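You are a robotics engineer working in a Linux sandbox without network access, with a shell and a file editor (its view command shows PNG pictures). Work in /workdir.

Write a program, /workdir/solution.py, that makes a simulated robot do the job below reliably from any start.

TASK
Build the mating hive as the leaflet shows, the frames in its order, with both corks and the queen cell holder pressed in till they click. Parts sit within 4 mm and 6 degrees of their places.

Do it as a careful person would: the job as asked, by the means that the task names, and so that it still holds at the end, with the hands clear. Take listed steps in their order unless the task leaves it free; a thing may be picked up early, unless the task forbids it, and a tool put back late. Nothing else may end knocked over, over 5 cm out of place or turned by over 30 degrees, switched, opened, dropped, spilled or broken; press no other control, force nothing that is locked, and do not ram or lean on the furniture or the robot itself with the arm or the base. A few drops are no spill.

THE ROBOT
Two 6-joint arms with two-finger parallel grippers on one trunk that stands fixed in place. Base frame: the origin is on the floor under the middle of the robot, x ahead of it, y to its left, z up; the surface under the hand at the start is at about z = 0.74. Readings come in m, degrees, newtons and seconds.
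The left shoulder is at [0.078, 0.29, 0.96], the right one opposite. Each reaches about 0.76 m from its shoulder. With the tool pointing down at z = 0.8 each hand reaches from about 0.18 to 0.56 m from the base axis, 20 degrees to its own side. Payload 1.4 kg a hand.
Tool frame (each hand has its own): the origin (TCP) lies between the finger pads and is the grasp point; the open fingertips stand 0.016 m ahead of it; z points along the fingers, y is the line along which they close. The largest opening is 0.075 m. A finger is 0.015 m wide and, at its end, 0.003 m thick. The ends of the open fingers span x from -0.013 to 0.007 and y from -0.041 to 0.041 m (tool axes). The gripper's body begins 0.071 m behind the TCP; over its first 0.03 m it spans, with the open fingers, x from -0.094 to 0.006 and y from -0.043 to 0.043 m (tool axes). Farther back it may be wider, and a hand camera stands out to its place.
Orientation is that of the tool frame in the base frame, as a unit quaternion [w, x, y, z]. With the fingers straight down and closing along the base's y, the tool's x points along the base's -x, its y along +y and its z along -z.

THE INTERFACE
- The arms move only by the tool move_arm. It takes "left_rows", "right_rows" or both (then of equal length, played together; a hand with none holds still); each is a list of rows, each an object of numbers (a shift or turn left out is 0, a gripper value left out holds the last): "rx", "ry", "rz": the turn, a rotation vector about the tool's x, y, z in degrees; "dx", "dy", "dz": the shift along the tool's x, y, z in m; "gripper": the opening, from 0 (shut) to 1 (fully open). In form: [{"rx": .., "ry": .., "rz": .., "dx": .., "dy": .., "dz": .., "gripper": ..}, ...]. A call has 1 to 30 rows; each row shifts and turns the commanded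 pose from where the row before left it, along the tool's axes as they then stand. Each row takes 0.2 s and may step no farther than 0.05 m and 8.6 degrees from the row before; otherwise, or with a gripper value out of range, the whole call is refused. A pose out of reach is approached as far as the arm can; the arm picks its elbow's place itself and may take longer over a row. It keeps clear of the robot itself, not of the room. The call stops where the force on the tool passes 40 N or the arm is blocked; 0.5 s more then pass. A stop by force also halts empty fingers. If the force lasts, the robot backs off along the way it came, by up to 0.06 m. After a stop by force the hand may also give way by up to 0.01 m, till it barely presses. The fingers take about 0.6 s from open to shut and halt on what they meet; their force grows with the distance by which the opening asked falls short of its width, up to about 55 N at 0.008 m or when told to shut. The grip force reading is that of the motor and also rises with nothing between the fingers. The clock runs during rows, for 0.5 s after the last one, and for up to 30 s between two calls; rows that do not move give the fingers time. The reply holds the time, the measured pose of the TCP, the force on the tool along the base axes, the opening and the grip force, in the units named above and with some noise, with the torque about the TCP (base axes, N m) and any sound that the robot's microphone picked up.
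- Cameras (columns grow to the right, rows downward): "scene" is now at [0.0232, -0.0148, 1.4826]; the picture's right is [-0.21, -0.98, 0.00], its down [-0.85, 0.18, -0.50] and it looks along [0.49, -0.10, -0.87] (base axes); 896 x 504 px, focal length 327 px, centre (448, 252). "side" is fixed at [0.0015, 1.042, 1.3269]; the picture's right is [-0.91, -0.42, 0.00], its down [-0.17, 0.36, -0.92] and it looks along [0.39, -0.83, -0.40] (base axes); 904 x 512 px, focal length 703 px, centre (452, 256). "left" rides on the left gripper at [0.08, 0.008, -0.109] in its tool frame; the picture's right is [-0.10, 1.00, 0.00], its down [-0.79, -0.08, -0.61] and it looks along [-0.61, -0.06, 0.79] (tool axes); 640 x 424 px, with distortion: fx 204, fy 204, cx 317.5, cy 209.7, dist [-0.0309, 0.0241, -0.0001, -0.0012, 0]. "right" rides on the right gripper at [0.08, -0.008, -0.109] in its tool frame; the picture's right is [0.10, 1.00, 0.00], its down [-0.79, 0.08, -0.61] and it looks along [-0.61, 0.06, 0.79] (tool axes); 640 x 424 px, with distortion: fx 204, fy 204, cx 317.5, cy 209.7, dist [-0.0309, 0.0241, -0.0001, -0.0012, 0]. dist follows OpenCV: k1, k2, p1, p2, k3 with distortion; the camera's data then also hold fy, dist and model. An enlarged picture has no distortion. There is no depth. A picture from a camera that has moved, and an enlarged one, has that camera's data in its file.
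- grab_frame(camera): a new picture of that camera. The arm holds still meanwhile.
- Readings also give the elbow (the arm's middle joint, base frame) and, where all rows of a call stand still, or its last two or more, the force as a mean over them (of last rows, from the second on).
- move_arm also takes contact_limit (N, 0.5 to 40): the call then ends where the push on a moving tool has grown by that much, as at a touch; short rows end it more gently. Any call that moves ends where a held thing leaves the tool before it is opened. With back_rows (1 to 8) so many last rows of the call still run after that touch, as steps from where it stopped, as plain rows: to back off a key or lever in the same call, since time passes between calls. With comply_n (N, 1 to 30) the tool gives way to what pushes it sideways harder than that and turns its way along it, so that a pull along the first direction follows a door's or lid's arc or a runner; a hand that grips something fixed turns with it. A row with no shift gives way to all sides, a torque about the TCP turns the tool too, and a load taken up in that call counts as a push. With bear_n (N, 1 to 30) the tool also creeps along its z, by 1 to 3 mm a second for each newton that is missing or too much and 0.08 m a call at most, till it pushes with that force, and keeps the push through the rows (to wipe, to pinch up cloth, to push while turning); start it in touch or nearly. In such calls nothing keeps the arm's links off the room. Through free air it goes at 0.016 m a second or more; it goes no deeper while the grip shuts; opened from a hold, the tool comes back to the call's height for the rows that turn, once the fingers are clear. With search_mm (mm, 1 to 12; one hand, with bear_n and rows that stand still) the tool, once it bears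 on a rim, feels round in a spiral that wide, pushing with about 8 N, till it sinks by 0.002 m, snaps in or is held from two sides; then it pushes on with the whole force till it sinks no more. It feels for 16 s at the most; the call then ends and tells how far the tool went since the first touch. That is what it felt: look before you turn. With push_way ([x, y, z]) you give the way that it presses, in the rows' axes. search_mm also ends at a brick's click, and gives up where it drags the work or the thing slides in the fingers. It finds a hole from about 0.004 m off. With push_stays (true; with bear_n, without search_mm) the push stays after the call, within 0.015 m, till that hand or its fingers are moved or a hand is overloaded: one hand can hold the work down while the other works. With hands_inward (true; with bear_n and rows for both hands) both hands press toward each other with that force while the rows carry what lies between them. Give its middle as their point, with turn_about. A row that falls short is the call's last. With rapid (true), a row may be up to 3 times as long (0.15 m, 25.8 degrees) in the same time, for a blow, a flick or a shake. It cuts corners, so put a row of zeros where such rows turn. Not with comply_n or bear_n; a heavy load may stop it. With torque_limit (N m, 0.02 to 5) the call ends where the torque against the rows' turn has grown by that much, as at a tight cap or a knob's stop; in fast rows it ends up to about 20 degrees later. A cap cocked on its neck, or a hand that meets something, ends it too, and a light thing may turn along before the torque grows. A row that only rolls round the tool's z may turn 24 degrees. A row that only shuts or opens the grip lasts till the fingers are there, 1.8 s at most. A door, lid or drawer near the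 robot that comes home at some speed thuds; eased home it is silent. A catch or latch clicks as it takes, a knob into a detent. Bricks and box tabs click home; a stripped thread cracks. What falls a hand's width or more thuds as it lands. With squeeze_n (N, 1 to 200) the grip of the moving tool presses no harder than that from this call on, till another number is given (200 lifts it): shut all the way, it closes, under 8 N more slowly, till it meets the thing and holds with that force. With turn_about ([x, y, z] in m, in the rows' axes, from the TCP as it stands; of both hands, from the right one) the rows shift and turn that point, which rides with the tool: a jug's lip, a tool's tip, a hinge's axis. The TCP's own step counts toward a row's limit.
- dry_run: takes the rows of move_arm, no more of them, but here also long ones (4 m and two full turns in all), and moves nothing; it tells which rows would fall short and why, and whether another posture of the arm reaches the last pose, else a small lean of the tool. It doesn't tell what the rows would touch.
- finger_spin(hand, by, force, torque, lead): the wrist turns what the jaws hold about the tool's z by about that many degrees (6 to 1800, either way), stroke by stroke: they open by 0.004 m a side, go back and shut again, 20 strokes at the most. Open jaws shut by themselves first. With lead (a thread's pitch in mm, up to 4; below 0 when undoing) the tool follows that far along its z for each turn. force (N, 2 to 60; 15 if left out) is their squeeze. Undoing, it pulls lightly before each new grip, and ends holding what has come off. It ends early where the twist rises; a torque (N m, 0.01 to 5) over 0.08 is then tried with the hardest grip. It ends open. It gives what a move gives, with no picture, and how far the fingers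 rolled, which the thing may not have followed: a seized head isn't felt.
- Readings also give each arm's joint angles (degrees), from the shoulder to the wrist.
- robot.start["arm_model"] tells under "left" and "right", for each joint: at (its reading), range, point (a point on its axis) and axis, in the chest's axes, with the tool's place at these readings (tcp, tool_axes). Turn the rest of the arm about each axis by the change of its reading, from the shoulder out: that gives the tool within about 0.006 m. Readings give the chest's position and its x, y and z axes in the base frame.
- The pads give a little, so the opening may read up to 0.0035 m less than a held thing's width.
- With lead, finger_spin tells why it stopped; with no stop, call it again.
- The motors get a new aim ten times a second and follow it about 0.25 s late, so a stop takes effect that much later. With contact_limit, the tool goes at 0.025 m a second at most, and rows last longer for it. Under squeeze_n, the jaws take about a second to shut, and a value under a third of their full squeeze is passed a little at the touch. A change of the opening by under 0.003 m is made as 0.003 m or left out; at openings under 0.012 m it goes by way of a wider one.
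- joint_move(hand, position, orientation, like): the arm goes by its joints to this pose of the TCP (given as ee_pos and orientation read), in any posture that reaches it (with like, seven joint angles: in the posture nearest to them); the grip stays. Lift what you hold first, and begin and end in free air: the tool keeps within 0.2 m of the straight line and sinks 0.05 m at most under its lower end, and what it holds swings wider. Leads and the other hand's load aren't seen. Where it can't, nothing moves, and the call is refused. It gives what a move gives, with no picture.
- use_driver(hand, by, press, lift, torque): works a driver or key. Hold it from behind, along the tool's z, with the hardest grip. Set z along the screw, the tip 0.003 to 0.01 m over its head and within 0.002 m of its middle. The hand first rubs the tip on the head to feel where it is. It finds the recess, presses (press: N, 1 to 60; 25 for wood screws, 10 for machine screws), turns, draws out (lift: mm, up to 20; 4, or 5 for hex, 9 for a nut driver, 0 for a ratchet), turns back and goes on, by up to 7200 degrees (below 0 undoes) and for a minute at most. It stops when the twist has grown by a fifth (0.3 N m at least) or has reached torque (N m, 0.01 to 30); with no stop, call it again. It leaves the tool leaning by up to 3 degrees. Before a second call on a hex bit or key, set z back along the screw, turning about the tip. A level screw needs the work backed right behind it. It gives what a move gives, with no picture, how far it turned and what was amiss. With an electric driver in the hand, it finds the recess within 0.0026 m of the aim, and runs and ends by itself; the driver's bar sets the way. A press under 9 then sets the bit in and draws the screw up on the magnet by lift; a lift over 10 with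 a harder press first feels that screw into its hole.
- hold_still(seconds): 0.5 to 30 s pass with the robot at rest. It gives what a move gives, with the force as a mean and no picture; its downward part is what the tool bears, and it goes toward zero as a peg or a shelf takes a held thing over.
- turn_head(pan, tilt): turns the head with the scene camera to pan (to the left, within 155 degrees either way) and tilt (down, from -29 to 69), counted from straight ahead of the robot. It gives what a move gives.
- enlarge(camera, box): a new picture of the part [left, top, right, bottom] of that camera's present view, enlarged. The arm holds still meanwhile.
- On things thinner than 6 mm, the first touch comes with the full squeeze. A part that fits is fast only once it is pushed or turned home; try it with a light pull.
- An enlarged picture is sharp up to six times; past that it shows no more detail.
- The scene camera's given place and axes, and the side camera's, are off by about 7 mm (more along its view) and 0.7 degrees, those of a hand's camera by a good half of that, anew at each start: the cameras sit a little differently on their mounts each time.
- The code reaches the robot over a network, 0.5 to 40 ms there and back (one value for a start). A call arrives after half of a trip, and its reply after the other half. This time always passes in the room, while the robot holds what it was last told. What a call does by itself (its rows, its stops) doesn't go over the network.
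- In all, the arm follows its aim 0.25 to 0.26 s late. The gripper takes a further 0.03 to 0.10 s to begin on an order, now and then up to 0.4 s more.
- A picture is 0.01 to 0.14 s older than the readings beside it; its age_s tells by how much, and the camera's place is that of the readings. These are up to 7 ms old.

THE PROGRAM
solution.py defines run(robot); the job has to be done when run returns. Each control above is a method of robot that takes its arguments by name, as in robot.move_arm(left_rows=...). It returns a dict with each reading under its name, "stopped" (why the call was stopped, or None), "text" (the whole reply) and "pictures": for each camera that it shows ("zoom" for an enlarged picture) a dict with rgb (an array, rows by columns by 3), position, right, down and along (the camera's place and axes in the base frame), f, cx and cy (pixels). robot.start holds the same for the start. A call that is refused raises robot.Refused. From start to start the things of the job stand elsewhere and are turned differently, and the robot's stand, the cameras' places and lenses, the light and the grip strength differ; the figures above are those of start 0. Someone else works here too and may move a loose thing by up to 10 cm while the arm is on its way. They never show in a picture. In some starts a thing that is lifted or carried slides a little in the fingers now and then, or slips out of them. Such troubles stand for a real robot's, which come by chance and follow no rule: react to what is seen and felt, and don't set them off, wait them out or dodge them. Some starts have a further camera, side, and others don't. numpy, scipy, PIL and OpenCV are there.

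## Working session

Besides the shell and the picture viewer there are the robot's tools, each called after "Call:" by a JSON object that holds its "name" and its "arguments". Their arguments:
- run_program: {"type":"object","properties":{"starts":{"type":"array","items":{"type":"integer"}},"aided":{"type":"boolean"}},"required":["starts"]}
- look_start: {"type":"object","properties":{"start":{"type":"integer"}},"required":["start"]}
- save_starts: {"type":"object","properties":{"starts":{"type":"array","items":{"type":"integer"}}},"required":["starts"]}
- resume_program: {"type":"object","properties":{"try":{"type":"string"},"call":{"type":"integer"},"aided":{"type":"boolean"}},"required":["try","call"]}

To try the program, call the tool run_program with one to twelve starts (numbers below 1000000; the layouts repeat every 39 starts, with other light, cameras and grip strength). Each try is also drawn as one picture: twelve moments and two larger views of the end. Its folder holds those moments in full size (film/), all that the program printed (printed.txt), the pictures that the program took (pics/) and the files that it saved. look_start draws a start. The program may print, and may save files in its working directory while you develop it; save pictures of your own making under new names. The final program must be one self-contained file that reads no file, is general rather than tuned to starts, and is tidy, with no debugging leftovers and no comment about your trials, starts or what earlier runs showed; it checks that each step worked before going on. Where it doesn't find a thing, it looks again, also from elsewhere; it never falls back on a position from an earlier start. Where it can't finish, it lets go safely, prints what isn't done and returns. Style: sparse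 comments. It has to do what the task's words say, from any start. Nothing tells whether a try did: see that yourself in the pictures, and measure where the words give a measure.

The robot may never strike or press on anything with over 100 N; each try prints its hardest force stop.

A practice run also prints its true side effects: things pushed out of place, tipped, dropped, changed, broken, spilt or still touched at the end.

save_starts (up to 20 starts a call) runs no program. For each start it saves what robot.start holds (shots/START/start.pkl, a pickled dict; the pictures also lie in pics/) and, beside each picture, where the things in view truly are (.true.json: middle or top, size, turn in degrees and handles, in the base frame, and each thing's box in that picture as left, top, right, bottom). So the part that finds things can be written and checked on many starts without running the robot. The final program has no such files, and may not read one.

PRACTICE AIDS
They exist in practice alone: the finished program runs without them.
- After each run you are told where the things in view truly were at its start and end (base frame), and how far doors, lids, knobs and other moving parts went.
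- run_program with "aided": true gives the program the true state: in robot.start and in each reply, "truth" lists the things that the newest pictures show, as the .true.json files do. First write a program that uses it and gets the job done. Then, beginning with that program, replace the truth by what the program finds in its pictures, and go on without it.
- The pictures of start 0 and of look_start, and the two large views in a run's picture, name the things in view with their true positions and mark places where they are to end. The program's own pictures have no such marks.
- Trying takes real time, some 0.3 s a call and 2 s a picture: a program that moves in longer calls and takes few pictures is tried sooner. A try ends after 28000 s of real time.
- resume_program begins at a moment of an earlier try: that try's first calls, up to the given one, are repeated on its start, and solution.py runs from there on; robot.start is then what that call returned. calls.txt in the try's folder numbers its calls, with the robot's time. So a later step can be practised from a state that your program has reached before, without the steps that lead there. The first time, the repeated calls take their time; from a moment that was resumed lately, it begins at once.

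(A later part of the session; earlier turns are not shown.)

```bash
cd /workdir; ls; ls src; wc -l src/*.py; cat par.sh; cat build.py
```

```text
b0.pkl
b1.pkl
bp.py
build.py
ck
dev.py
dev2.py
dims.py
e1.py
e10.py
e11.py
e12.py
e2.py
e3.py
e4.py
e5.py
e6.py
e7.py
e8.py
e9.py
ed.py
kv.pkl
lg.sh
log.txt
mont.py
par.sh
pics
runs
shots
solution.py
src
src_old
src_old2
src_old3
src_old4
src_old5
src_old6
src_old7
start0
t_21.py
t_21b.py
t_all.py
t_allsum.py
t_b2.py
t_bench.py
t_bundle.py
t_c1.py
t_c2.py
t_c3.py
t_c4.py
t_c5.py
t_c6.py
t_c7.py
t_col.py
t_col2.py
t_cork.py
t_cork0.py
t_dbg.py
t_dbg2.py
t_dim.py
t_dry.py
t_ease.py
t_find.py
t_fing.py
t_fing2.py
t_fitdim.py
t_grip.py
t_held.py
t_hive.py
t_hole.py
t_jump.py
t_kin.py
t_l1.py
t_leaf.py
t_leaf2.py
t_log.py
t_look.py
t_map.py
t_mos.py
t_o.py
t_odds.py
t_plan.py
t_plat.py
t_rack.py
t_rel.py
t_rep.py
t_repsum.py
t_roof.py
t_slide.py
t_small.py
t_stat.py
t_tmp.py
t_world.py
t_zoom.py
v
variants.py
w0.pkl
worlds.pkl
ws
x1.py
x2.py
x3.py
x4.py
x5.py
x_common.py
x_survey.py
z_debug.py
a_kin.py
b_solid.py
c_shapes.py
d_see.py
e_find.py
f_world.py
g_hand.py
h_plan.py
i_arm.py
j_job.py
k_build.py
   206 src/a_kin.py
   126 src/b_solid.py
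   121 src/c_shapes.py
   324 src/d_see.py
   188 src/e_find.py
   272 src/f_world.py
   163 src/g_hand.py
   419 src/h_plan.py
   200 src/i_arm.py
   354 src/j_job.py
   369 src/k_build.py
  2742 total
#!/bin/bash
# par.sh script listA listB [args]
s=$1;a=$2;b=$3;shift 3
OMP_NUM_THREADS=1 python3 $s $a "$@" > /tmp/a.txt 2>&1 & OMP_NUM_THREADS=1 python3 $s $b "$@" > /tmp/b.txt 2>&1; wait; cat /tmp/a.txt /tmp/b.txt | sed -E 's/ +/ /g; s/\[ /[/g; s/\. / /g; s/\.\]/]/g'
"""build.py [final] | [last=N] [skip=a,b] [ck=path] [extra=file]"""
import sys,glob,zlib,base64
a=dict(x.split('=') if '=' in x else (x,1) for x in sys.argv[1:])
s=''.join(open(f).read() for f in sorted(glob.glob('src/[a-x]_*.py')))
if 'final' not in a:
    s+=open('z_debug.py').read()
    s+='\nLAST=%s\nSKIP=[%s]\n'%(a.get('last',99),a.get('skip',''))
    s+='CAP=%s\n'%a.get('cap',5400)
    import pickle
    s+='PER=%r\n'%{tuple(pickle.load(open('shots/%s/start.pkl'%k,'rb'))['left_ee_pos']):v for k,v in eval(a.get('per','{}')).items()}
    if 'ck' in a:
        import pickle
        st=pickle.load(open(a['ck'],'rb'))
        for h in st['lens']: st['lens'][h]['rgb']=st['lens'][h]['rgb']*0
        print('resume at call',st['n'])
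        s+='import zlib,base64\nCKPT=zlib.decompress(base64.b85decode(%r))\n'%base64.b85encode(zlib.compress(pickle.dumps(st)))
    else: s+='CKPT=None\n'
    if 'extra' in a: s+=open(a['extra']).read()
compile(s,'solution.py','exec')
open('solution.py','w').write(s)
```

```bash
cd /workdir; cat src/k_build.py
```

```text
# ---------------------------------------------------------------- getting at things

def beside(thing, part):
    return np.linalg.norm(carry(thing.T, outline(thing.name)) - part.centre, axis=1).min() < 0.1


class Fetcher(Handler):
    def planner(self, part, place, step=None):
        room = self.world.room([part], step) if step else self.room([part])
        return Planner(self.arms, room, part.name, landings(part.name, place), way_in(part.name), self.world.top())

    def outlook(self, spots, weight):
        """The arm and pose from which the hand's camera sees the most of some weighted spots, and those that it sees."""
        room, options = self.room(), []
        for arm in self.arms:
            aims = spots[RNG.choice(len(spots), 600, p=weight / weight.sum())]
            Ts = np.array([tool_pose(aim, RNG.normal(0, 0.35, 3) - Z, RNG.normal(0, 1, 3)) @ at(-50, 0, -RNG.uniform(90, 230)) for aim in aims])
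            q, spare = arm.solve(Ts)
            Ts, q = Ts[spare > 8], q[spare > 8]
            for T in Ts[room.clear(arm, q, arm.width, 3)][:80]:
                eye = eyes_of(T[None])[0]
                x, y, z = ((spots - eye) @ T[:3, :3]).T
                seen = (-0.5 * z < x) & (x < 0.2 * z) & (np.abs(y) < 0.6 * z) & (z < 0.42) & (eye[2] - spots[:, 2] > 0.7 * z)
                seen[seen] = room.shows(eye, spots[seen])
                options.append((weight @ seen, arm, T, seen))
        if not any(o[0] for o in options):
            raise Snag('no place to look from')
        return max(options, key=lambda o: o[0])[1:]

    def scan(self, names):
        """Looks from close by for parts that are missing or doubtful. A doubtful find counts once a second look agrees with it."""
        world, hints = self.world, []
        spots, weight = world.nooks(np.array(self.robot.start['pictures']['scene']['position']))
        for _ in range(12):
            for thing in world.known():
                if thing.name in names and not thing.sure and thing.base is None and not any(np.linalg.norm(thing.centre - p) < 0.02 for p in hints):
                    weight += 50 * np.exp(-np.sum((spots - thing.centre)[:, :2] ** 2, 1) / 0.03 ** 2)
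                    world.things.remove(thing)
                    hints.append(thing.centre)
            if not set(names) & set(world.missing()):
                return
            arm, T, seen = self.outlook(spots, weight)
            self.park(arm.other)
            self.reach(arm, T)
            self.look(arm, np.vstack([spots[seen], spots[seen] + 0.03 * Z, arm.T[:3, 3]]))
            world.search(arm.view, arm.body(), fallen=True, least=0.65)
            weight[seen] *= 0.02

    def fetch(self, part, plan):
        """Takes a part in whatever way it can be had and sets it down where there is room."""
        arm = plan.chain
        G = self.close_on(arm, part, plan.hold)
        self.tried[part.name] += 1
        square = any(abs(arm.width / MM + 0.8 - width) < 1.5 for _, _, width, _, _ in SPOTS[part.name])
        if arm.width < 1.5 * MM or not square and self.tried[part.name] % 3:
            raise Snag('the fingers have no sound hold of the %s' % part.name)
        arm.load, arm.G, arm.hold = part, G, Holds(G, arm.width, max(plan.hold.opening, arm.width + 0.01), 0)
        arm.source, arm.clicked, part.sure = (None, part.T), False, False
        arm.glide(shifted(arm.T, 0.03 * Z))
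        self.reach(arm, shifted(plan.S, 0.03 * Z) @ G)
        self.look(arm, carry(arm.T, [(0.06, 0.12, 0.06), (0.06, -0.12, 0.06), (0, 0, 0)]))
        self.lower(arm, shifted(plan.S, 0.002 * Z))
        self.scan([part.name])

    def shove(self, thing, hardship, gain, site=None):
        """Drags or pushes a thing over the table, if that makes it less hard to deal with."""
        plan = Slider(self.arms, self.world, thing).best(hardship, gain, -0.03 * X if site is None else (site - thing.T)[:3, 3])
        if not np.isfinite(plan.cost):
            return False
        arm, hold, first = plan.chain, plan.hold, thing.T
        self.park(arm.other)
        if not self.sight(arm, thing, hold):
            return True
        if plan.kind == 'drag':
            self.close_on(arm, thing, hold)
            end = shifted(plan.end, 3 * MM * Z)
            arm.glide(shifted(arm.T, 3 * MM * Z))
            arm.glide(end, 0.005)
            arm.glide(shifted(end, ((end - arm.T)[:3, 3] * (0.8, 0.8, 0)).clip(-0.01, 0.01)), 0.004)
            arm.glide(shifted(arm.T, -2 * MM * Z))
            arm.grip(hold.width + 2 * MM, hold.opening)
        else:
            back = -0.01 * unit((plan.end - first @ hold.A)[:3, 3])
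            self.reach(arm, shifted(thing.T @ hold.A, back + 0.02 * Z))
            self.see_part(arm, thing, 0.3)
            arm.glide(shifted(thing.T @ hold.A, back))
            arm.glide(thing.T @ inv(first) @ plan.end, 0.004)
            arm.glide(shifted(arm.T, back + 0.01 * Z))
        self.world.move(thing, plan.S)
        arm.back_off()
        self.world.review(self.overview())
        return True

    def set_aside(self, part, step):
        """Brings a loose part to a spot where it is easy to take, also at a later step. Tells whether there was a way."""
        place = self.world.place(dict(STEPS)[part.name])
        planner = self.planner(part, place)
        picks = planner.picks(part.T, [0.03 * Z], rough_grips(part.name) if part.name in SMALL else None)
        plan = planner.aside(picks, part.T, self.planner(part, place, step))
        if not np.isfinite(plan.cost):
            return False
        self.park(plan.chain.other)
        if self.sight(plan.chain, part, plan.hold):
            if part.name in SMALL:
                self.fetch(part, plan)
            else:
                self.pick(plan.chain, part, plan.hold)
                self.set_down(plan.chain, plan.S)
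        return True

    def blockers(self, part):
        """The loose parts without which a part would be much easier to take."""
        def least(*but):
            picks = Planner(self.arms, self.room([part, *but]), part.name, [], [], None).picks(part.T, [0.03 * Z])
            return min([h.cost[0] for h in picks.values() if len(h)] + [6])

        now = least()
        return [t for t in self.world.known([part, self.world['roof']])
                if now > 3 and t.name in DEPTH and t.base is None and beside(t, part) and least(t) < now - 2.5]

    def free(self, part, place, step=None):
        """Does something to make a part easier to take. Tells whether there was anything to do."""
        if any(self.set_aside(other, step and other.name) for other in self.blockers(part)):
            return True
        if part.name in SMALL and self.set_aside(part, step):
            return True
        planner = self.planner(part, place)
        hardship = functools.partial(planner.hardship, holds=planner.ends() if part.name == 'roof' else None)
        return part.base is None and (self.shove(part, hardship, 1) or step is None and self.make_room(part, place))

    def shift(self, thing, hardship, gain, site=None):
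        """Moves a thing so that it is less hard to deal with, but no farther from where it stood than is allowed, or than a site."""
        def bounded(S):
            return hardship(S) + [1000 * (shift > limit or angle > 20) for shift, angle in (gap(T, thing.stood) for T in S)]

        limit = 0.046 if site is None else max(0.046, gap(site, thing.stood)[0] + 0.005)
        return self.shove(thing, bounded, gain, site)

    def shift_to(self, thing, site):
        ends = 0.14 * np.outer(BOTH, Y if thing.name == 'rack' else X)
        return self.shift(thing, lambda S: np.linalg.norm(placed(S, ends) - carry(site, ends), axis=(1, 2)) / MM, 12, site)

    def make_room(self, part, place):
        """Moves a thing that stands too close to a part: a little, or else for a while."""
        world, options = self.world, []
        for thing, far in itertools.product(world.known([part]), (0.041, 0.07, 0.095)):
            if thing.name in (HANDLES if far < 0.05 else FITTINGS) and beside(thing, part):
                now = thing.T
                sites = np.array([shifted(thing.stood @ turn(Z, yaw), far * turn(Z, way)[:3, 0]) for way in range(0, 360, 30) for yaw in (-16, -8, 0, 8, 16)])
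                risk = Slider(self.arms, world, thing).risk(sites) + [gap(site, now)[1] / 10 for site in sites]
                for k in np.flatnonzero(risk < risk.min() + 9 + 100 * (far - 0.04)):
                    world.move(thing, sites[k])
                    ease = sum(np.exp(-h.cost / 3).sum() for h in self.planner(part, place).picks(part.T, [], rough_grips(part.name)).values())
                    options += [(risk[k] / 3 + 50 * far - np.log(ease), thing, sites[k])] if ease else []
                world.move(thing, now)
        self.homes = self.homes or {t: t.stood for t in world.known() if t.name in FITTINGS}
        return any(self.shift_to(thing, site) for _, thing, site in sorted(options, key=lambda o: o[0])[:4])

    def put_back(self):
        """Drags the things that had to make room back to where they stood."""
        for _ in range(3):
            for thing, home in self.homes.items():
                shift, angle = gap(thing.T, home)
                thing.stood = home
                if shift > 0.044 or angle > 24:
                    self.shift_to(thing, home)

    def easy(self, part, place):
        x, y, z = carry(inv(self.world['hive'].T) @ part.T, outline(part.name)).T / MM
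        if np.any((np.abs(x) < 152) & (np.abs(y) < 68) & (z > 20)):
            return False
        planner = self.planner(part, place, part.name)
        picks = planner.picks(part.T, way_out(part))
        return sum(np.sum(h.cost < 4) for h in picks.values()) > 3 and np.isfinite(planner.plan(picks).cost)

    def sort_out(self, up_to=1.0):
        """Moves the small parts that won't be easy to take when their turn comes. Returns those that stay hard."""
        stuck = []
        for name, local in {name: local for name, local in STEPS if name in SMALL}.items():
            place = self.world.place(local)
            for _ in range(4):
                hard = [t for t in self.world.known() if t.name == name and t.centre[0] < up_to and not self.easy(t, place)]
                self.tried['sort', name] += bool(hard)
                if self.tried['sort', name] > 7 or not any(self.free(part, place, name) for part in hard):
                    stuck += hard
                    break
        return stuck

    def prepare(self):
        """Sees to it that the parts and their places can be got at, before the walls stand in the way."""
        world, x = self.world, self.world['hive'].stood[0, 3]
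        self.scan(list(DEPTH))
        if x > 0.552 or any(t.centre[0] > x for t in self.sort_out()):
            world.site = shifted(world['hive'].stood, -0.042 * X)
            self.sort_out(x)
            for _ in range(4):
                if not self.shift_to(world['hive'], world.site):
                    break
            world.site = None
            self.sort_out()


# ---------------------------------------------------------------- the work

class Builder(Fetcher):
    def begin(self):
        world = self.world
        for arm in self.arms:
            arm.glide(shifted(arm.T, Z * max(0, 1.0 - arm.T[2, 3])))
        for pan, tilt in ((-8, 57), (-16, 53), (2, 53)):
            view = self.overview(pan, tilt)
            world.survey(view)
            if all(world[name] for name in ('hive', 'stand', 'rack', 'roof', 'crown board')):
                break
        if not world['hive']:
            raise Snag('the hive is not to be seen')
        world.search(view)
        for arm in self.arms:
            self.calibrate(arm)

    def advance(self, part, parent, local):
        """Brings a part to its place, or some way towards it."""
        planner, seen = self.planner(part, parent.T @ local), parent.T
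        arm = next((a for a in self.arms if a.load is part), None)
        there = part.base is self.world['hive'] and np.linalg.norm((part.T - parent.T @ local)[:2, 3]) < 4 * MM
        if there and part.name in PRESSED and part.T[2, 2] > 0.98:
            return self.press(part, parent.T @ local)
        plan = planner.plan(planner.picks(part.T, way_out(part)) if arm is None else {arm: arm.hold[None]})
        if arm is None and part.name not in SMALL and plan.cost > 14:
            plan = cheapest([plan, planner.plan(planner.picks(part.T, way_out(part), rough_grips(part.name)))])
        if arm is None and part.name == 'roof' and part.base is None and 14 < plan.cost < np.inf and self.tried[part] < 2:
            self.tried[part] += 1
            if self.free(part, parent.T @ local):
                return
        if not np.isfinite(plan.cost):
            if arm is not None:
                return self.put_aside(arm)
            if any(planner.ends().values()):
                done = self.free(part, parent.T @ local)
            else:
                done = self.shift(self.world['hive'], lambda S: planner.hardship(S @ inv(self.world['hive'].T) @ parent.T @ local), 1)
            if not done:
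                raise Snag('no way to get at the %s' % part.name)
            return
        if arm is None:
            arm = plan.chain
            self.park(arm.other)
            if not self.sight(arm, part, plan.hold):
                return
            part.home = there and any(astray(part, T) < 2.5 for T in alike(part.name, parent.T @ local))
            if part.home:
                return
            self.pick(arm, part, plan.hold)
        while plan.kind == 'hand over':
            self.hand_over(arm, plan)
            arm, plan = plan.taker, plan.then
        if plan.kind == 'place':
            end = inv(seen) @ plan.S
            self.insert(arm, parent, end, min(alike(part.name, local), key=lambda T: gap(T, end)[1]))
        else:
            self.set_down(arm, plan.S)

    def put_aside(self, arm):
        part = arm.load
        planner = self.planner(part, part.T)
        poses = [group[0].T for group in rests(part.name, True)]
        for T in poses + [part.T] if part.sure else [part.T] + poses:
            plan = planner.aside({arm: arm.hold[None]}, T, planner)
            if np.isfinite(plan.cost):
                self.reach(arm, shifted(plan.S, 0.03 * Z) @ arm.G)
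                return self.lower(arm, plan.S)
        raise Snag('no room to put the %s down' % part.name)

    def withdraw(self, arm):
        """Draws a hand, with what it holds, out from between the things."""
        part = arm.load
        if part is not None and (arm.lost or arm.width < arm.hold.width - 5 * MM):
            arm.load, part.sure, (part.base, part.T) = None, False, arm.source
        elif part is not None and part.name in PRESSED and arm.clicked:
            (part.base, part.T), part.home = arm.source, True
            return self.let_go(arm)
        if arm.load is None and np.abs(arm.q - PARKED).max() > 5:
            arm.grip(max(arm.width, arm.opening))
            arm.back_off()
        elif arm.load is not None:
            lifts = [shifted(arm.T, Z * h * MM) for h in range(0, 140, 10)]
            q, spare = arm.solve(lifts)
            done = self.room().clear(arm, q, arm.width, 1, arm.carried()) | (np.r_[spare[1:], -9] < 0)
            if done.argmax():
                arm.glide(lifts[done.argmax()], 0.005)

    def recover(self):
        """Clears the hands away and takes stock."""
        for arm in sorted(self.arms, key=lambda a: a.load is not None):
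            self.withdraw(arm)
            self.park(arm)
        holder = next((a for a in self.arms if a.load), None)
        if holder and not holder.load.sure:
            self.put_aside(holder)
        elif holder:
            if self.see_load(holder, None, self.world['hive']):
                return
            self.go(holder, PARKED)
        self.world.review(self.overview())

    def persist(self, action, *args):
        reason = None
        for _ in range(8):
            try:
                if reason:
                    self.recover()
                return action(*args)
            except (Snag, self.robot.Refused) as snag:
                reason = snag
                if self.attempt:
                    arm, name, G = self.attempt
                    arm.mishaps[name].append(G)
                self.attempt = None
        raise Snag(reason)

    def step(self, name, local):
        world, hive = self.world, self.world['hive']
        world.due = name, local
        parent, spot = world[PARENT.get(name, 'hive')], carry(hive.T @ local, 0 * Z)
        if parent is not hive:
            local = inv(dict(STEPS)[parent.name]) @ local
            if parent.name == 'crown board' and parent.T[:3, 0] @ hive.T[:3, 0] < 0:
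                local = turn(Z, 180) @ local
        for _ in range(12):
            if not any(a.load for a in self.arms) and not any(t.name == name and not t.home and (t.sure or t.base) for t in world.known()):
                self.scan([name])
            parts = [a.load for a in self.arms if a.load] or [t for t in world.known() if t.name == name and not t.home]
            if not parts:
                raise Snag('the %s is not to be seen' % name)
            part = min(parts, key=lambda t: np.linalg.norm(t.centre - spot) + (t.base is not hive and not t.sure))
            self.advance(part, parent, local)
            if part.home:
                return
        raise Snag('the %s does not come within reach' % name)

    def finish(self):
        """Lets go of what is still held and takes the hands away."""
        for arm in sorted(self.arms, key=lambda a: a.load is not None):
            with contextlib.suppress(Snag, self.robot.Refused):
                if arm.load is not None:
                    self.withdraw(arm)
                if arm.load is not None:
                    self.put_aside(arm)
                self.park(arm)

    def build(self):
        left = list(STEPS)
        try:
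            self.begin()
            with contextlib.suppress(Snag):
                self.persist(self.prepare)
            while left:
                self.persist(self.step, *left[0])
                left.pop(0)
            self.persist(self.put_back)
        except (Snag, self.robot.Refused) as snag:
            print('Stopped: %s. Not in place: %s.' % (snag, ', '.join(name for name, _ in left) or 'a thing that had to make room'))
        self.finish()


def run(robot):
    Builder(robot).build()
```

```bash
cd /workdir; cat src/i_arm.py src/j_job.py
```

```text
# ---------------------------------------------------------------- moving an arm

PARKED = np.array([-110.0, 0, 65, 85, 90, 0])
MARKS = np.array([(0, 0, 16), (-95, 0, -50), (95, 0, -130), (-44, 0, -166)]) * MM
STILL = {'dx': 0.0}


class Snag(Exception):
    """A step didn't go as it should."""


def bent(q):
    """Keeps the joints within their ranges and the elbow a little bent, since the force readings run wild where it is straight."""
    return (q + max(25 - q[2], 0) * np.array([0, -0.49, 1, -0.51, 0, 0])).clip(Q_LOW + 0.3, Q_HIGH - 0.3)


def route(chain, room, start, goal, width, load, other):
    """Joint angles to pass through on a clear way, which keeps the more distance the farther it is from its ends."""
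    marks = np.vstack([MARKS, load[::max(1, len(load) // 8)]])
    ends = placed(chain.forward(np.array([start, goal]))[0], marks)
    low = np.r_[Q_LOW[:2], min(34, start[2], goal[2]) - 0.5, Q_LOW[3:]]

    def free(q, ease):
        T = chain.forward(q)[0]
        away = np.linalg.norm(placed(T, marks)[:, None] - ends, axis=-1).max(-1).min(-1) / ease
        grade = np.digitize(away, (0.025, 0.05, 0.09))
        good = room.clear(chain, q, width, grade, load if len(load) else None) & np.all((q > low) & (q < Q_HIGH), 1)
        good[good] = apart(*balls(chain, q[good], width, load[::3]), *other) > np.array([-0.02, -0.005, 0.01, 0.03])[grade[good]]
        return good | (away < 0.008)

    def farthest(a, b, ease):
        """How much of the way from a to b is clear, from 0 to 1."""
        sweep = np.linalg.norm(np.diff(placed(chain.forward(np.linspace(a, b, 5))[0], marks), axis=0), axis=-1).max(1).sum()
        s = np.linspace(0, 1, int(sweep / 0.009) + 3)
        for some in np.split(np.arange(1, len(s)), [4, 14, 40]):
            good = free(a + s[some, None] * (b - a), ease) if len(some) else np.ones(1, bool)
            if not good.all():
                return s[some[good.argmin()] - 1]
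        return 1

    def length(path):
        return np.linalg.norm(np.diff(path, axis=0) * (1, 1, 0.8, 0.6, 0.5, 0.3), axis=-1).sum(0)

    def shortened(path, ease):
        kept = [0]
        while kept[-1] < len(path) - 1:
            i = kept[-1]
            kept.append(next(k for k in range(len(path) - 1, i, -1) if k == i + 1 or farthest(path[i], path[k], ease) == 1))
        return [path[k] for k in kept]

    if farthest(start, goal, 1) == 1:
        return [start, goal]
    trees, found = ([[start]], [[goal]]), []
    for k in range(1500):
        ease = 1 + k // 300 * 0.6
        mine, theirs = trees[k % 2], trees[1 - k % 2]
        branch = mine[RNG.integers(len(mine))]
        T, far = chain.forward(branch[-1])[0][0], RNG.uniform(0.04, 0.14)
        if k % 6 < 2 or k < 8:
            step = Z * RNG.uniform(0.2, 1) - T[:3, 2] * RNG.uniform(0, 1) * (k > 1) + RNG.normal(0, min(0.03 * k, 0.5), 3)
            aim = chain.solve(shifted(T, far * unit(step)))[0][0]
        else:
            aim = branch[-1] + far * (RNG.normal(0, 130, 6) - (0, 130, 0, 0, 0, 0)) + (theirs[0][0] - branch[-1]) * RNG.uniform(-0.7, 0.7, 6).clip(0)
        share = farthest(branch[-1], aim, ease)
        if share > 0.2:
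            mine.append(branch + [branch[-1] + (aim - branch[-1]) * share * 0.9])
            for match in sorted(theirs, key=lambda t: length([mine[-1][-1], t[-1]]) + 0.3 * length(t))[:2]:
                if farthest(mine[-1][-1], match[-1], ease) == 1:
                    found.append(shortened((mine[-1] + match[::-1])[::1 - 2 * (k % 2)], ease))
        if len(found) > 3 or found and k > 100:
            return min(found, key=length)
    raise Snag('no clear way for the %s arm' % chain.hand)


class Arm(Chain):
    """An arm: its joints read q, are told aim and stay short of it by sag; its tool is truly at T and holds load at G."""

    def __init__(self, robot, hand):
        super().__init__(hand)
        self.robot, self.other, self.view = robot, None, None
        self.q, self.load, self.G, self.opening, self.lost, self.clicked, self.bias = None, None, None, 0.075, False, False, 0.0
        self.note(robot.start)
        self.aim, self.sag = self.q, np.zeros(6)
        self.eye = inv(self.T) @ View(robot.start['pictures'][hand]).told

    def note(self, reply):
        read = pose(reply[self.hand + '_ee_pos'], Rotation.from_quat(np.roll(reply[self.hand + '_orientation'], -1)).as_matrix())
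        q = arm_solve(self.hand, read)[0][0]
        if self.q is not None and np.linalg.norm(q - self.q) > 0.1:
            self.travel(np.linalg.norm(q - self.q))
        self.q, self.width, self.force = q, reply[self.hand + '_gripper_width'], np.array(reply[self.hand + '_contact_force'])
        self.update()

    def update(self):
        self.T = self.forward(self.q)[0][0]
        if self.load is not None:
            self.load.T = self.T @ inv(self.G)

    def play(self, qs, extra=(STILL,), **options):
        """Sends the joints through qs, one row each."""
        aims = [self.aim] + [bent(q + self.sag) for q in qs]
        Ts = arm_chain(self.hand, np.array(aims))[0]
        steps = [inv(a) @ b for a, b in zip(Ts, Ts[1:])]
        rows = [dict(zip(('dx', 'dy', 'dz', 'rx', 'ry', 'rz'), np.r_[D[:3, 3], np.degrees(rotvec(D))].tolist())) for D in steps] + list(extra)
        self.lost = False
        for some in np.array_split(np.arange(len(rows)), (len(rows) + 29) // 30):
            reply = self.robot.move_arm(**{self.hand + '_rows': [rows[i] for i in some]}, **options)
            self.clicked |= 'snap' in reply['text'] or 'click' in reply['text']
            self.note(reply)
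            self.other.note(reply)
            if reply['stopped']:
                self.aim, self.lost = self.q, 'left the tool' in reply['stopped']
                raise Snag(reply['stopped'])
            if 'out of reach' in reply['text']:
                self.aim = self.q + self.sag
                raise Snag('the %s arm falls short' % self.hand)
            self.aim = aims[min(some[-1] + 1, len(qs))]

    def rows(self, qs, pace):
        """Thins out a dense path to rows of at most pace metres."""
        qs = np.asarray(qs)
        pts = placed(arm_chain(self.hand, qs)[0], np.vstack([np.eye(3), -np.eye(3)]) * 0.25)
        count = np.r_[0, np.cumsum(np.linalg.norm(np.diff(pts, axis=0), axis=-1).max(1) / pace + 1e-9)]
        ticks = np.linspace(0, count[-1], int(count[-1]) + 2)[1:]
        return list(np.column_stack([np.interp(ticks, count, joint) for joint in qs.T]))

    def shake(self, q, size):
        """Rows of a dying shake, which leaves the joints in the middle of their friction and play."""
        return [q + size * a * np.array([1, -0.7, 0.7, 1, 1, 1.3]) for a in np.repeat([1, -0.75, 0.55, -0.4, 0.27, -0.15, 0], 2) if size]

    def follow(self, nodes, shake):
        qs, nodes = [], [self.aim - self.sag] + nodes
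        for a, b in zip(nodes, nodes[1:]):
            dense = np.linspace(a, b, 100)
            pts = placed(arm_chain(self.hand, dense)[0], MARKS)
            rest = np.minimum(*[np.linalg.norm(pts - end, axis=-1).max(1) for end in pts[[0, -1]]])
            qs += self.rows(dense, np.minimum(0.012 + 0.3 * rest[1:], 0.033))
        self.play(qs + self.shake(qs[-1], shake))
        self.sag = self.aim - self.q

    def line(self, T, pace):
        """Rows for a straight move of the aim to a true pose."""
        first = self.aim - self.sag
        start = self.forward(first)[0][0]
        qs, spare = self.solve([blend(start, T, s) for s in np.linspace(0, 1, 12)])
        if spare[-1] < -4 or np.abs(np.diff(qs, axis=0)).max() > 25:
            raise Snag('out of reach of the %s arm' % self.hand)
        return self.rows(np.vstack([first, qs[1:]]), pace)

    def glide(self, T, pace=0.008, shake=0.0):
        qs = self.line(T, pace)
        self.play(qs + self.shake(qs[-1], shake))
        caught = gap(self.T, T)[0] > 5 * MM and self.force[2] > 8
        if shake and not caught:
            self.sag = self.aim - self.q

    def back_off(self):
        """Draws the tool back along its fingers, and leans it where the arm's reach asks for that."""
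        Ts = [self.T @ at(0, 0, -STAND_OFF * share) @ turn(Y, lean) for share in (1, 0.5) for lean in (0, -5, 5, -10, 10, -18, 18)]
        spare = self.solve(Ts)[1].clip(max=3)
        if spare.max() > -3:
            self.glide(Ts[spare.argmax()])

    def bear(self, force):
        """Presses straight down."""
        self.play([], [STILL] * 12, bear_n=force, push_way=(-self.T[2, :3]).tolist())
        self.aim = self.q

    def grip(self, *widths):
        self.play([], [{'gripper': float(np.clip(w / 0.075, 0, 1))} for w in widths] + [STILL])

    def body(self):
        """The gripper and its load, as things that hide others."""
        return gripper(self.T, self.width) + [self.load] * (self.load is not None)

    def carried(self):
        return np.zeros((0, 3)) if self.load is None else carry(inv(self.G), outline(self.load.name))

    def picture(self, pts, least=250):
        """An enlarged picture from the hand's camera that takes in these points."""
        lens = self.robot.start['pictures'][self.hand]
        size = np.array(lens['rgb'].shape[1::-1])
        local = carry(inv(self.T @ self.eye), pts)
        px = (local[:, :2] / local[:, 2:].clip(0.02) * lens['f'] + (lens['cx'], lens['cy'])).clip(0, size)
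        half = size / 2 * np.clip(np.max((np.ptp(px, axis=0) + 40) / size), least / size[0], 0.96)
        middle = ((px.min(0) + px.max(0)) / 2).clip(half, size - half)
        view = View(self.robot.enlarge(camera=self.hand, box=[int(v) for v in (*middle - half, *middle + half)])['pictures']['zoom'])
        self.view, view.T = view, self.T @ self.eye
        return view

    def find_fingers(self):
        """Finds how the camera truly sits, from the outline of the open fingers."""
        view = self.picture(carry(self.T, np.array([(0, 55, 16), (0, -55, 16), (0, 0, -35)]) * MM))
        fingers, roots = gripper(self.T, self.width, FINGER_FACE)[:2], Thing('', Shape([block((-100, 8), 170, (-80, -40), 'black')]), self.T)
        if merit_of(fit([view], fingers, [roots], [Unknown([view], view.T[:3, 3], leeway(3.2, 0.25))])) < 0.7:
            return False
        self.eye = inv(self.T) @ view.T
        return True


# ---------------------------------------------------------------- moving and looking

class Hands:
    """The two arms in the world of things."""

    def __init__(self, robot):
        self.robot, self.world, self.tried, self.attempt, self.homes = robot, World(), collections.Counter(), None, {}
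        self.arms = [Arm(robot, hand) for hand in HANDS]
        self.arms[0].other, self.arms[1].other = self.arms[::-1]

    def room(self, but=()):
        return self.world.room([arm.load for arm in self.arms] + list(but))

    def go(self, arm, q, shake=0.0):
        other = arm.other
        nodes = route(arm, self.room(), arm.q, q, arm.width, arm.carried(), balls(other, other.q, other.width, other.carried()))
        arm.follow(nodes[1:], shake)

    def reach(self, arm, T, shake=0.0):
        q, spare = arm.solve(T)
        if spare[0] < -4:
            raise Snag('out of reach of the %s arm' % arm.hand)
        self.go(arm, q[0], shake)

    def park(self, arm):
        if arm.load is None and np.abs(arm.q - PARKED).max() > 5:
            self.go(arm, PARKED)

    def overview(self, pan=-8, tilt=57):
        for arm in self.arms:
            self.park(arm)
        self.robot.turn_head(pan=pan, tilt=tilt)
        view = mosaic([self.robot.enlarge(camera='scene', box=[left, top, left + 304, top + 171])['pictures']['zoom']
                       for top in (84, 249) for left in (0, 296, 592)])
        view.T = view.told @ self.world.level
        return view

    def vantage(self, arm, part, T):
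        """A pose well clear of everything, from which the hand sees a part that it is to grip at T."""
        back, up = np.array(list(itertools.product((45, 60, 80, 105), (0, 20, 45, 75, 110)))).T
        Ts = np.array([shifted(T @ at(0, 0, -b), Z * u * MM) for b, u in zip(back, up)])
        q, spare = arm.solve(Ts)
        room, other = self.room(), arm.other
        near = apart(*balls(arm, q, arm.width), *balls(other, other.q, other.width, other.carried()))
        cost = (np.hypot(back, up) + 100 * ~self.room([part]).shows(eyes_of(Ts), T[:3, 3]) + 80 * ~room.clear(arm, q, arm.width, 3)
                + 200 * ~room.clear(arm, q, arm.width, 2) + 80 * (near < 0.02) + 20 * (7 - spare).clip(0) + 1000 * (spare < 1))
        return Ts[cost.argmin()] if cost.min() < 500 else T @ at(0, 0, -STAND_OFF)

    @staticmethod
    def focus(arm, part, T):
        corners = np.vstack([part.corners, carry(T, part.shape.corners)])
        tips = carry(arm.T, np.array([(0, 40, 16), (0, -40, 16), (20, 0, 50)]) * MM)
        return np.vstack([corners[(corners - arm.T[:3, 3]) @ arm.T[:3, 0] > -0.04], tips])

    def look(self, arm, pts, target=None, ways=None):
        """Looks at some points and corrects the arms, the load and the things. Returns how well each thing fits."""
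        view, world, other = arm.picture(pts), self.world, arm.other
        own, others = arm.body(), other.body()
        fixed = [t for t in world.known([arm.load, other.load]) if t.name != 'leaflet']
        near = [t for t in fixed if np.linalg.norm(t.centre - pts.mean(0)) < t.shape.radius + 0.5 * np.linalg.norm(np.ptp(pts, axis=0)) + 0.2]
        scene = Scene(view, near + own + others + [world['leaflet'], world.platform])
        before = [(t, t.T) for t in fixed + own + others]
        eye, surprise = scene.seek(near, [view] + own, arm.T[:3, 3], arm.ways(arm.q), 200)
        unknowns = [eye] + [Unknown(world.family(b), b.centre, slack(b) / 2) for b in near if b.base is None and b is not target]
        if target is not None and target is other.load:
            unknowns.append(scene.seek([target], others, other.T[:3, 3], np.hstack([other.ways(other.q), leeway(3, 1)]))[0])
        elif target is not None:
            for u in unknowns:
                u.leave(target)
            ways = slack(target) if ways is None else ways
            kin = [t for t in world.family(target) if t not in own] if target.base is None else [target]
            scene.seek(kin, kin, target.centre, ways)
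            unknowns.append(Unknown(kin, target.centre, ways / 2))
        shares = scene.match(near + [target] * (target is not None and target not in near), unknowns, wide=False)
        if merit_of(shares) < 0.25 and shares.get(target, [0])[0] < 0.4:
            view.T, eye.doubt = arm.T @ arm.eye, eye.ways @ eye.ways.T
            for thing, T in before:
                thing.T = T
        arm.doubt = arm.doubt * surprise ** 2
        if arm.load is not None and arm.load.sure:
            shares.update(self.find_load(arm, scene, own[2].T))
        if target is not None and target is other.load:
            other.learn(other.q, others[2].T, unknowns[-1].doubt)
        arm.learn(arm.q, own[2].T, eye.doubt)
        arm.update()
        other.update()
        return shares

    @staticmethod
    def find_load(arm, scene, tool):
        """Finds how the load sits in the fingers, and searches more widely if it seems to have slid or swung."""
        part = arm.load
        G = squared(part.name, arm.G, arm.hold)

        def fitted(slip):
            part.T = tool @ slip @ inv(G)
            ways = leeway((1.5, 0.4, 1.5), (0.7, 3, 0.7), tool) if part.name in PRESSED else leeway((3, 0.4, 3), (0.7, 4, 0.7), tool)
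            ways = np.hstack([ways, leeway(0, (0, 0, 3 * (part.name in ROUND)), part.T)])
            shares = scene.match([part], [scene.seek([part], [part], tool[:3, 3], ways, 700)[0]], 700, False)
            return merit_of(shares), part.T, shares

        best = fitted(np.eye(4))
        if part.name not in PRESSED and (best[0] < 0.45 or gap(inv(best[1]) @ tool, G)[0] > 2.5 * MM):
            slips = [at(x * s, 0, z * s) for x, z in ((5, 0), (0, 5)) for s in BOTH]
            slips += [at(0, 0, 8) @ turn(Y, a * s) @ at(0, 0, -8) for a in (15, 30, 45, 60) for s in BOTH if best[0] < 0.45]
            rival = max(map(fitted, slips), key=lambda r: r[0])
            best = rival if rival[0] > max(best[0] + 0.02, 0.5) else best
        part.T, arm.G = best[1], inv(best[1]) @ tool
        return best[2]

    def calibrate(self, arm):
        self.park(arm.other)
        x, side = self.world['hive'].T[0, 3], SIDE[arm.hand]
        down = turn(Y, 180)
        arm.grip(0.075)
        for k, T in enumerate((pose((0.5 * x + 0.09, 0.2 * side, 1.0), down),
                               pose((x - 0.12, -0.08 + 0.2 * side, 0.98), turn(Z, -45 * side) @ turn(Y, -15) @ down),
                               pose((x - 0.1, -0.08 + 0.16 * side, 0.97), turn(Z, 10 * side) @ turn(Y, -25) @ down))):
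            self.reach(arm, T)
            if k == 0:
                arm.find_fingers()
            self.look(arm, carry(arm.T, [(0.08, 0.3, 0.2), (0.08, -0.3, 0.2), (0, 0, 0.016)]))


# ---------------------------------------------------------------- taking and setting

# The crown board goes down between the posts one corner after the other: height over the posts, roll, pitch and offsets.
CORNER_BY_CORNER = ((4, 0, 0, 0, 0), (10, 4.9, 2, 3, 3), (2.75, 4.9, 2, 3, 3), (2.75, 4.9, 2, 3, -3), (-0.75, 0, 2, 3, -2.5),
                    (-0.75, 0, 2, -3.5, 3), (-3.75, 4.9, 1.45, -3, 2.5), (-3.75, 4.9, 1.45, -3, -3), (-8.5, 0, 0.8, -2, -2), (-12, 0, 0, 0, 0))

# The other way round in which a part looks much the same from afar.
TWINS = {'cork': at(0, 0, 20.8) @ turn(X, 180), 'vent wall': turn(Z, 180), 'entrance wall': turn(Z, 180)}


class Handler(Hands):
    def see_part(self, arm, part, least, first=False):
        """Corrects a part's pose by sight. Boards are seen edge-on from close by, so only the first look tells how they are turned."""
        ways = slack(part)
        if not first and part.name in BOARDS:
            ways = ways[:, ~ways[3:].any(0)]
        share, n = self.look(arm, self.focus(arm, part, part.T), part, ways)[part]
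        if first and part.name in TWINS and part.base is None and part is not arm.other.load:
            twin = Thing(part.name, part.shape, part.T @ TWINS[part.name])
            hiders = self.world.known([part]) + arm.body()
            other, m = fit([arm.view], [twin], hiders, [Unknown([twin], twin.centre, ways)], tries=2)[twin]
            if (other - 0.5) * m > (share - 0.5) * n + 10 * part.T[2, 2] and abs(part.T[2, 2]) > 0.95:
                part.T, share, n = twin.T, other, m
        if share < least and n >= 20 or not part.sure and share < 0.55:
            part.sure = part is arm.other.load
            raise Snag('the %s is not where it was' % part.name)
        part.sure = True

    def sight(self, arm, part, hold):
        """Brings the open hand near a part and looks. Tells whether the part lies as it was thought to."""
        before, arm.opening, self.attempt = part.T, hold.opening, (arm, part.name, hold.G)
        arm.grip(hold.opening)
        self.reach(arm, self.vantage(arm, part, part.T @ hold.A))
        self.see_part(arm, part, 0.45, True)
        shift, angle = gap(before @ hold.G, part.T @ hold.G)
        return shift < 6 * MM and angle < 6

    def close_on(self, arm, part, hold):
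        """Brings the open fingers round a part by sight and shuts them. Returns the tool's pose in the part's frame."""
        def wanted(back=0):
            return part.T @ hold.A @ at(0, 0, -back)

        self.reach(arm, wanted(STAND_OFF), 0.5)
        self.see_part(arm, part, 0.3)
        room = min((hold.opening - hold.width) / 2, 7 * MM)
        if abs((inv(wanted()) @ arm.T)[1, 3]) > 0.4 * room or room < 4 * MM:
            arm.glide(wanted(0.8 * STAND_OFF), shake=0.5)
            self.see_part(arm, part, 0.3)
        for _ in range(3):
            arm.glide(wanted())
            self.see_part(arm, part, 0.2)
            if gap(arm.T, wanted())[0] < 2.5 * MM or arm.force[2] > 20:
                break
        if gap(arm.T, wanted())[0] > 6 * MM:
            raise Snag('the fingers do not get round the %s' % part.name)
        G = inv(part.T) @ arm.T
        arm.grip(*np.arange(hold.opening - 8 * MM, hold.width + 6 * MM, -8 * MM), hold.width + 2 * MM, hold.width - 3 * MM, 0, 0)
        return G

    def take(self, arm, part, hold):
        G = hold.G @ inv(hold.A) @ self.close_on(arm, part, hold)
        if not -5 * MM < arm.width - hold.width < 4 * MM:
            raise Snag('the fingers missed the %s' % part.name)
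        arm.load, arm.G, arm.hold, arm.clicked, arm.bias = part, squared(part.name, G, hold), hold, False, 0.0

    def see_load(self, arm, T=None, target=None, ways=None):
        """Checks by sight that the load is still held as planned. Tells whether the thing that it is to go to is in its place."""
        part = arm.load
        shares = self.look(arm, self.focus(arm, part, part.T if T is None else T), target, ways)
        share, n = shares[part]
        if share < 0.25 and n >= 30 and arm.width < arm.hold.width - 2 * MM:
            arm.lost = True
            raise Snag('the %s is not in the hand' % part.name)
        shift, angle = gap(arm.G, arm.hold.G)
        if shift > 7 * MM or angle > 8 and part.name not in ROUND:
            arm.hold = Holds(squared(part.name, arm.G, arm.hold), arm.hold.width, arm.hold.opening, 0)
            raise Snag('the %s has slid in the fingers' % part.name)
        kin = {t: shares[t] for t in self.world.family(target) if t in shares} if target else {}
        return sum(n for _, n in kin.values()) < 40 or merit_of(kin) > 0.3

    def pick(self, arm, part, hold):
        way = way_out(part)
        self.take(arm, part, hold)
        arm.source, part.base = (part.base, part.T), None
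        arm.glide(shifted(arm.T, way[-1]))
        self.see_load(arm)

    def let_go(self, arm):
        hold = arm.hold
        arm.glide(arm.T)
        arm.load, arm.opening = None, hold.opening
        arm.grip(hold.width + 2 * MM, hold.opening)
        arm.back_off()

    def hand_over(self, arm, plan):
        part, taker = arm.load, plan.taker
        self.reach(arm, plan.S @ arm.G)
        self.see_load(arm)
        self.sight(taker, part, plan.take)
        self.take(taker, part, plan.take)
        taker.source = arm.source
        self.let_go(arm)
        self.park(arm)
        self.see_load(taker)

    def lower(self, arm, S):
        part = arm.load
        arm.glide(shifted(S, 0.006 * Z) @ arm.G)
        arm.glide(shifted(S, -0.004 * Z) @ arm.G, 0.002)
        self.let_go(arm)
        part.T, part.sure = S, False

    def set_down(self, arm, S):
        part = arm.load
        self.reach(arm, shifted(S, 0.03 * Z) @ arm.G)
        self.see_load(arm, S)
        self.lower(arm, S)
        part.sure = self.look(arm, self.focus(arm, part, S), part)[part][0] > 0.55

    def insert(self, arm, parent, local, seat):
        """Brings the load over its place, feels it into its guides and lowers it to local, from where it settles on its seat."""
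        part = arm.load
        name, gate = part.name, GATE.get(part.name, DEPTH[part.name])
        lean, sink = 1.2 * ('slide' in name), 11 if name == 'roof' else 8 if name in PRESSED else 6

        def place(height=0.0, x=0.0, y=0.0):
            return parent.T @ local @ at(x + arm.bias, y, height)

        def see():
            if not self.see_load(arm, place(), parent):
                raise Snag('the hive is not where it was')

        def above():
            heights = part.off(place())[:, 2]
            return heights.mean() - 0.4 if name in PRESSED else heights.max()

        def follow(path):
            arm.play(list(arm.solve(np.array(path) @ arm.G)[0]))

        def wiggle(heights, size, lean):
            twist = np.degrees((size - 2) * MM / max(part.shape.radius, 0.06))
            path = [place(h, size * np.sin(k * 0.41), lean + size * np.sin(k * np.pi / 3)) @ turn(Z, twist * np.sin(k * 0.7))
                    for k, h in enumerate(heights)]
            follow(path + [place(heights[-1], 0, lean)])

        def tilt_in(s):
            stops = [place(gate + h, s * x, s * y) @ turn(X, s * roll) @ turn(Y, -s * pitch) for h, roll, pitch, x, y in CORNER_BY_CORNER]
            follow([blend(a, b, k / 4) for a, b in zip(stops, stops[1:]) for k in (1, 2, 3, 4)])

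        # The feeder is thick and goes down next to the posts, so it keeps away from them at first.
        clear = 4 * np.sign(inv(local)[1, 3]) if name == 'feeder' else 0
        hovers = [place(DEPTH[name] + h, 0, clear - 8 * lean) @ arm.G for h in (25, 17, 10)]
        hover = next((T for T in hovers if arm.solve(T)[1][0] > 7), hovers[-1])
        for T in [shifted(hover, (-0.13, 0, 0.01))] * (name == 'roof') + [hover]:
            self.reach(arm, T, 0.4)
            see()
        arm.source = self.world['hive'], place()
        if gate < DEPTH[name]:
            arm.glide(place(DEPTH[name] + 6, 0, clear) @ arm.G)
        if clear:
            arm.glide(place(gate + 16, 0, clear) @ arm.G)
        for attempt in range(6 if name in BOARDS else 4):
            for _ in range(3):
                arm.glide(place(gate + 4, 0, -2 * lean) @ arm.G, shake=0.5)
                see()
                if above() > gate + 16:
                    raise Snag('the %s is caught on its way in' % name)
                if np.abs(part.off(place(gate + 4, 0, -2 * lean))[:, :2]).max() < 2:
                    break
            if name == 'crown board' and attempt % 2 == 0:
                tilt_in((1 - attempt) * -np.sign(arm.G[0, 3]))
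            else:
                wiggle(np.maximum(gate + 3 - np.arange(22 + 6 * min(attempt, 2)), gate - sink), 2.0 + 0.9 * min(attempt, 3), lean)
            see()
            if above() < gate - 2 or arm.clicked and name in PRESSED:
                break

            # A board that has landed on one end is too far out on that side.
            drop = -(inv(place()) @ part.T)[2, 0] * 2 * part.shape.high[0] / MM
            if name in BOARDS and abs(drop) > 1.5:
                arm.bias = np.clip(arm.bias + np.sign(drop) * (3 if attempt < 3 else 2), -8, 8)
        else:
            raise Snag('the %s does not go in' % name)
        for attempt in range(8 * (name not in PRESSED)):
            goal = max(above() - 25, -4)
            arm.glide(place(goal) @ arm.G, 0.005)
            if above() < 2.5:
                break
            if goal < 0 or above() > goal + 6:
                see()
                if above() < 2.5 + attempt * (goal < 0):
                    break
                wiggle([max(above() - 6, -4)] * 15, 2, 0)
        self.let_go(arm)
        part.T = parent.T @ seat @ inv(place()) @ part.T
        self.confirm(arm, part, lambda: parent.T @ seat)

    def press(self, part, place):
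        """Presses on a part that sits in its hole with the shut fingertips, till it clicks."""
        planner = Planner(self.arms, self.room([part]), part.name, [place], [0.03 * Z], None)
        plan = cheapest(planner.direct(arm, pushes(part.name)) for arm in self.arms)
        if not np.isfinite(plan.cost):
            raise Snag('no way to press the %s' % part.name)
        arm = plan.chain
        self.park(arm.other)
        self.reach(arm, shifted(place, 0.035 * Z) @ plan.hold.G)
        arm.grip(0)
        arm.clicked, arm.opening = False, 0
        for height in (0.015, 0.006):
            self.see_part(arm, part, 0.2)
            arm.glide(pose(part.T[:3, 3] + height * Z, place) @ plan.hold.G, shake=0.5)
        arm.bear(30)
        arm.glide(shifted(arm.T, 0.03 * Z))
        self.see_part(arm, part, 0.2)
        self.tried[part] += 1
        part.home = arm.clicked or self.tried[part] > 1 and np.linalg.norm((part.T - place)[:3, 3]) < 2 * MM

    def confirm(self, arm, part, place):
        """Checks by sight that a part which was let go sits at its place."""
        doubt = 2 + np.abs(part.off(place())).max() / 3
        side, trust = (0.7, 0.85) if part.name in BOARDS else (doubt / 2, 0.6)
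        part.T, part.base = blend(part.T, place(), trust), self.world['hive']
        share, n = self.look(arm, self.focus(arm, part, place()), part, leeway((side, side, doubt), (1, 1, 0.5)))[part]
        if n >= 20 and (share < 0.3 or share > 0.55 and astray(part, place()) > 4):
            part.sure = share > 0.55
            raise Snag('the %s does not sit at its place' % part.name)
        if arm.clicked or part.name not in PRESSED:
            part.T, part.home = place(), True
```

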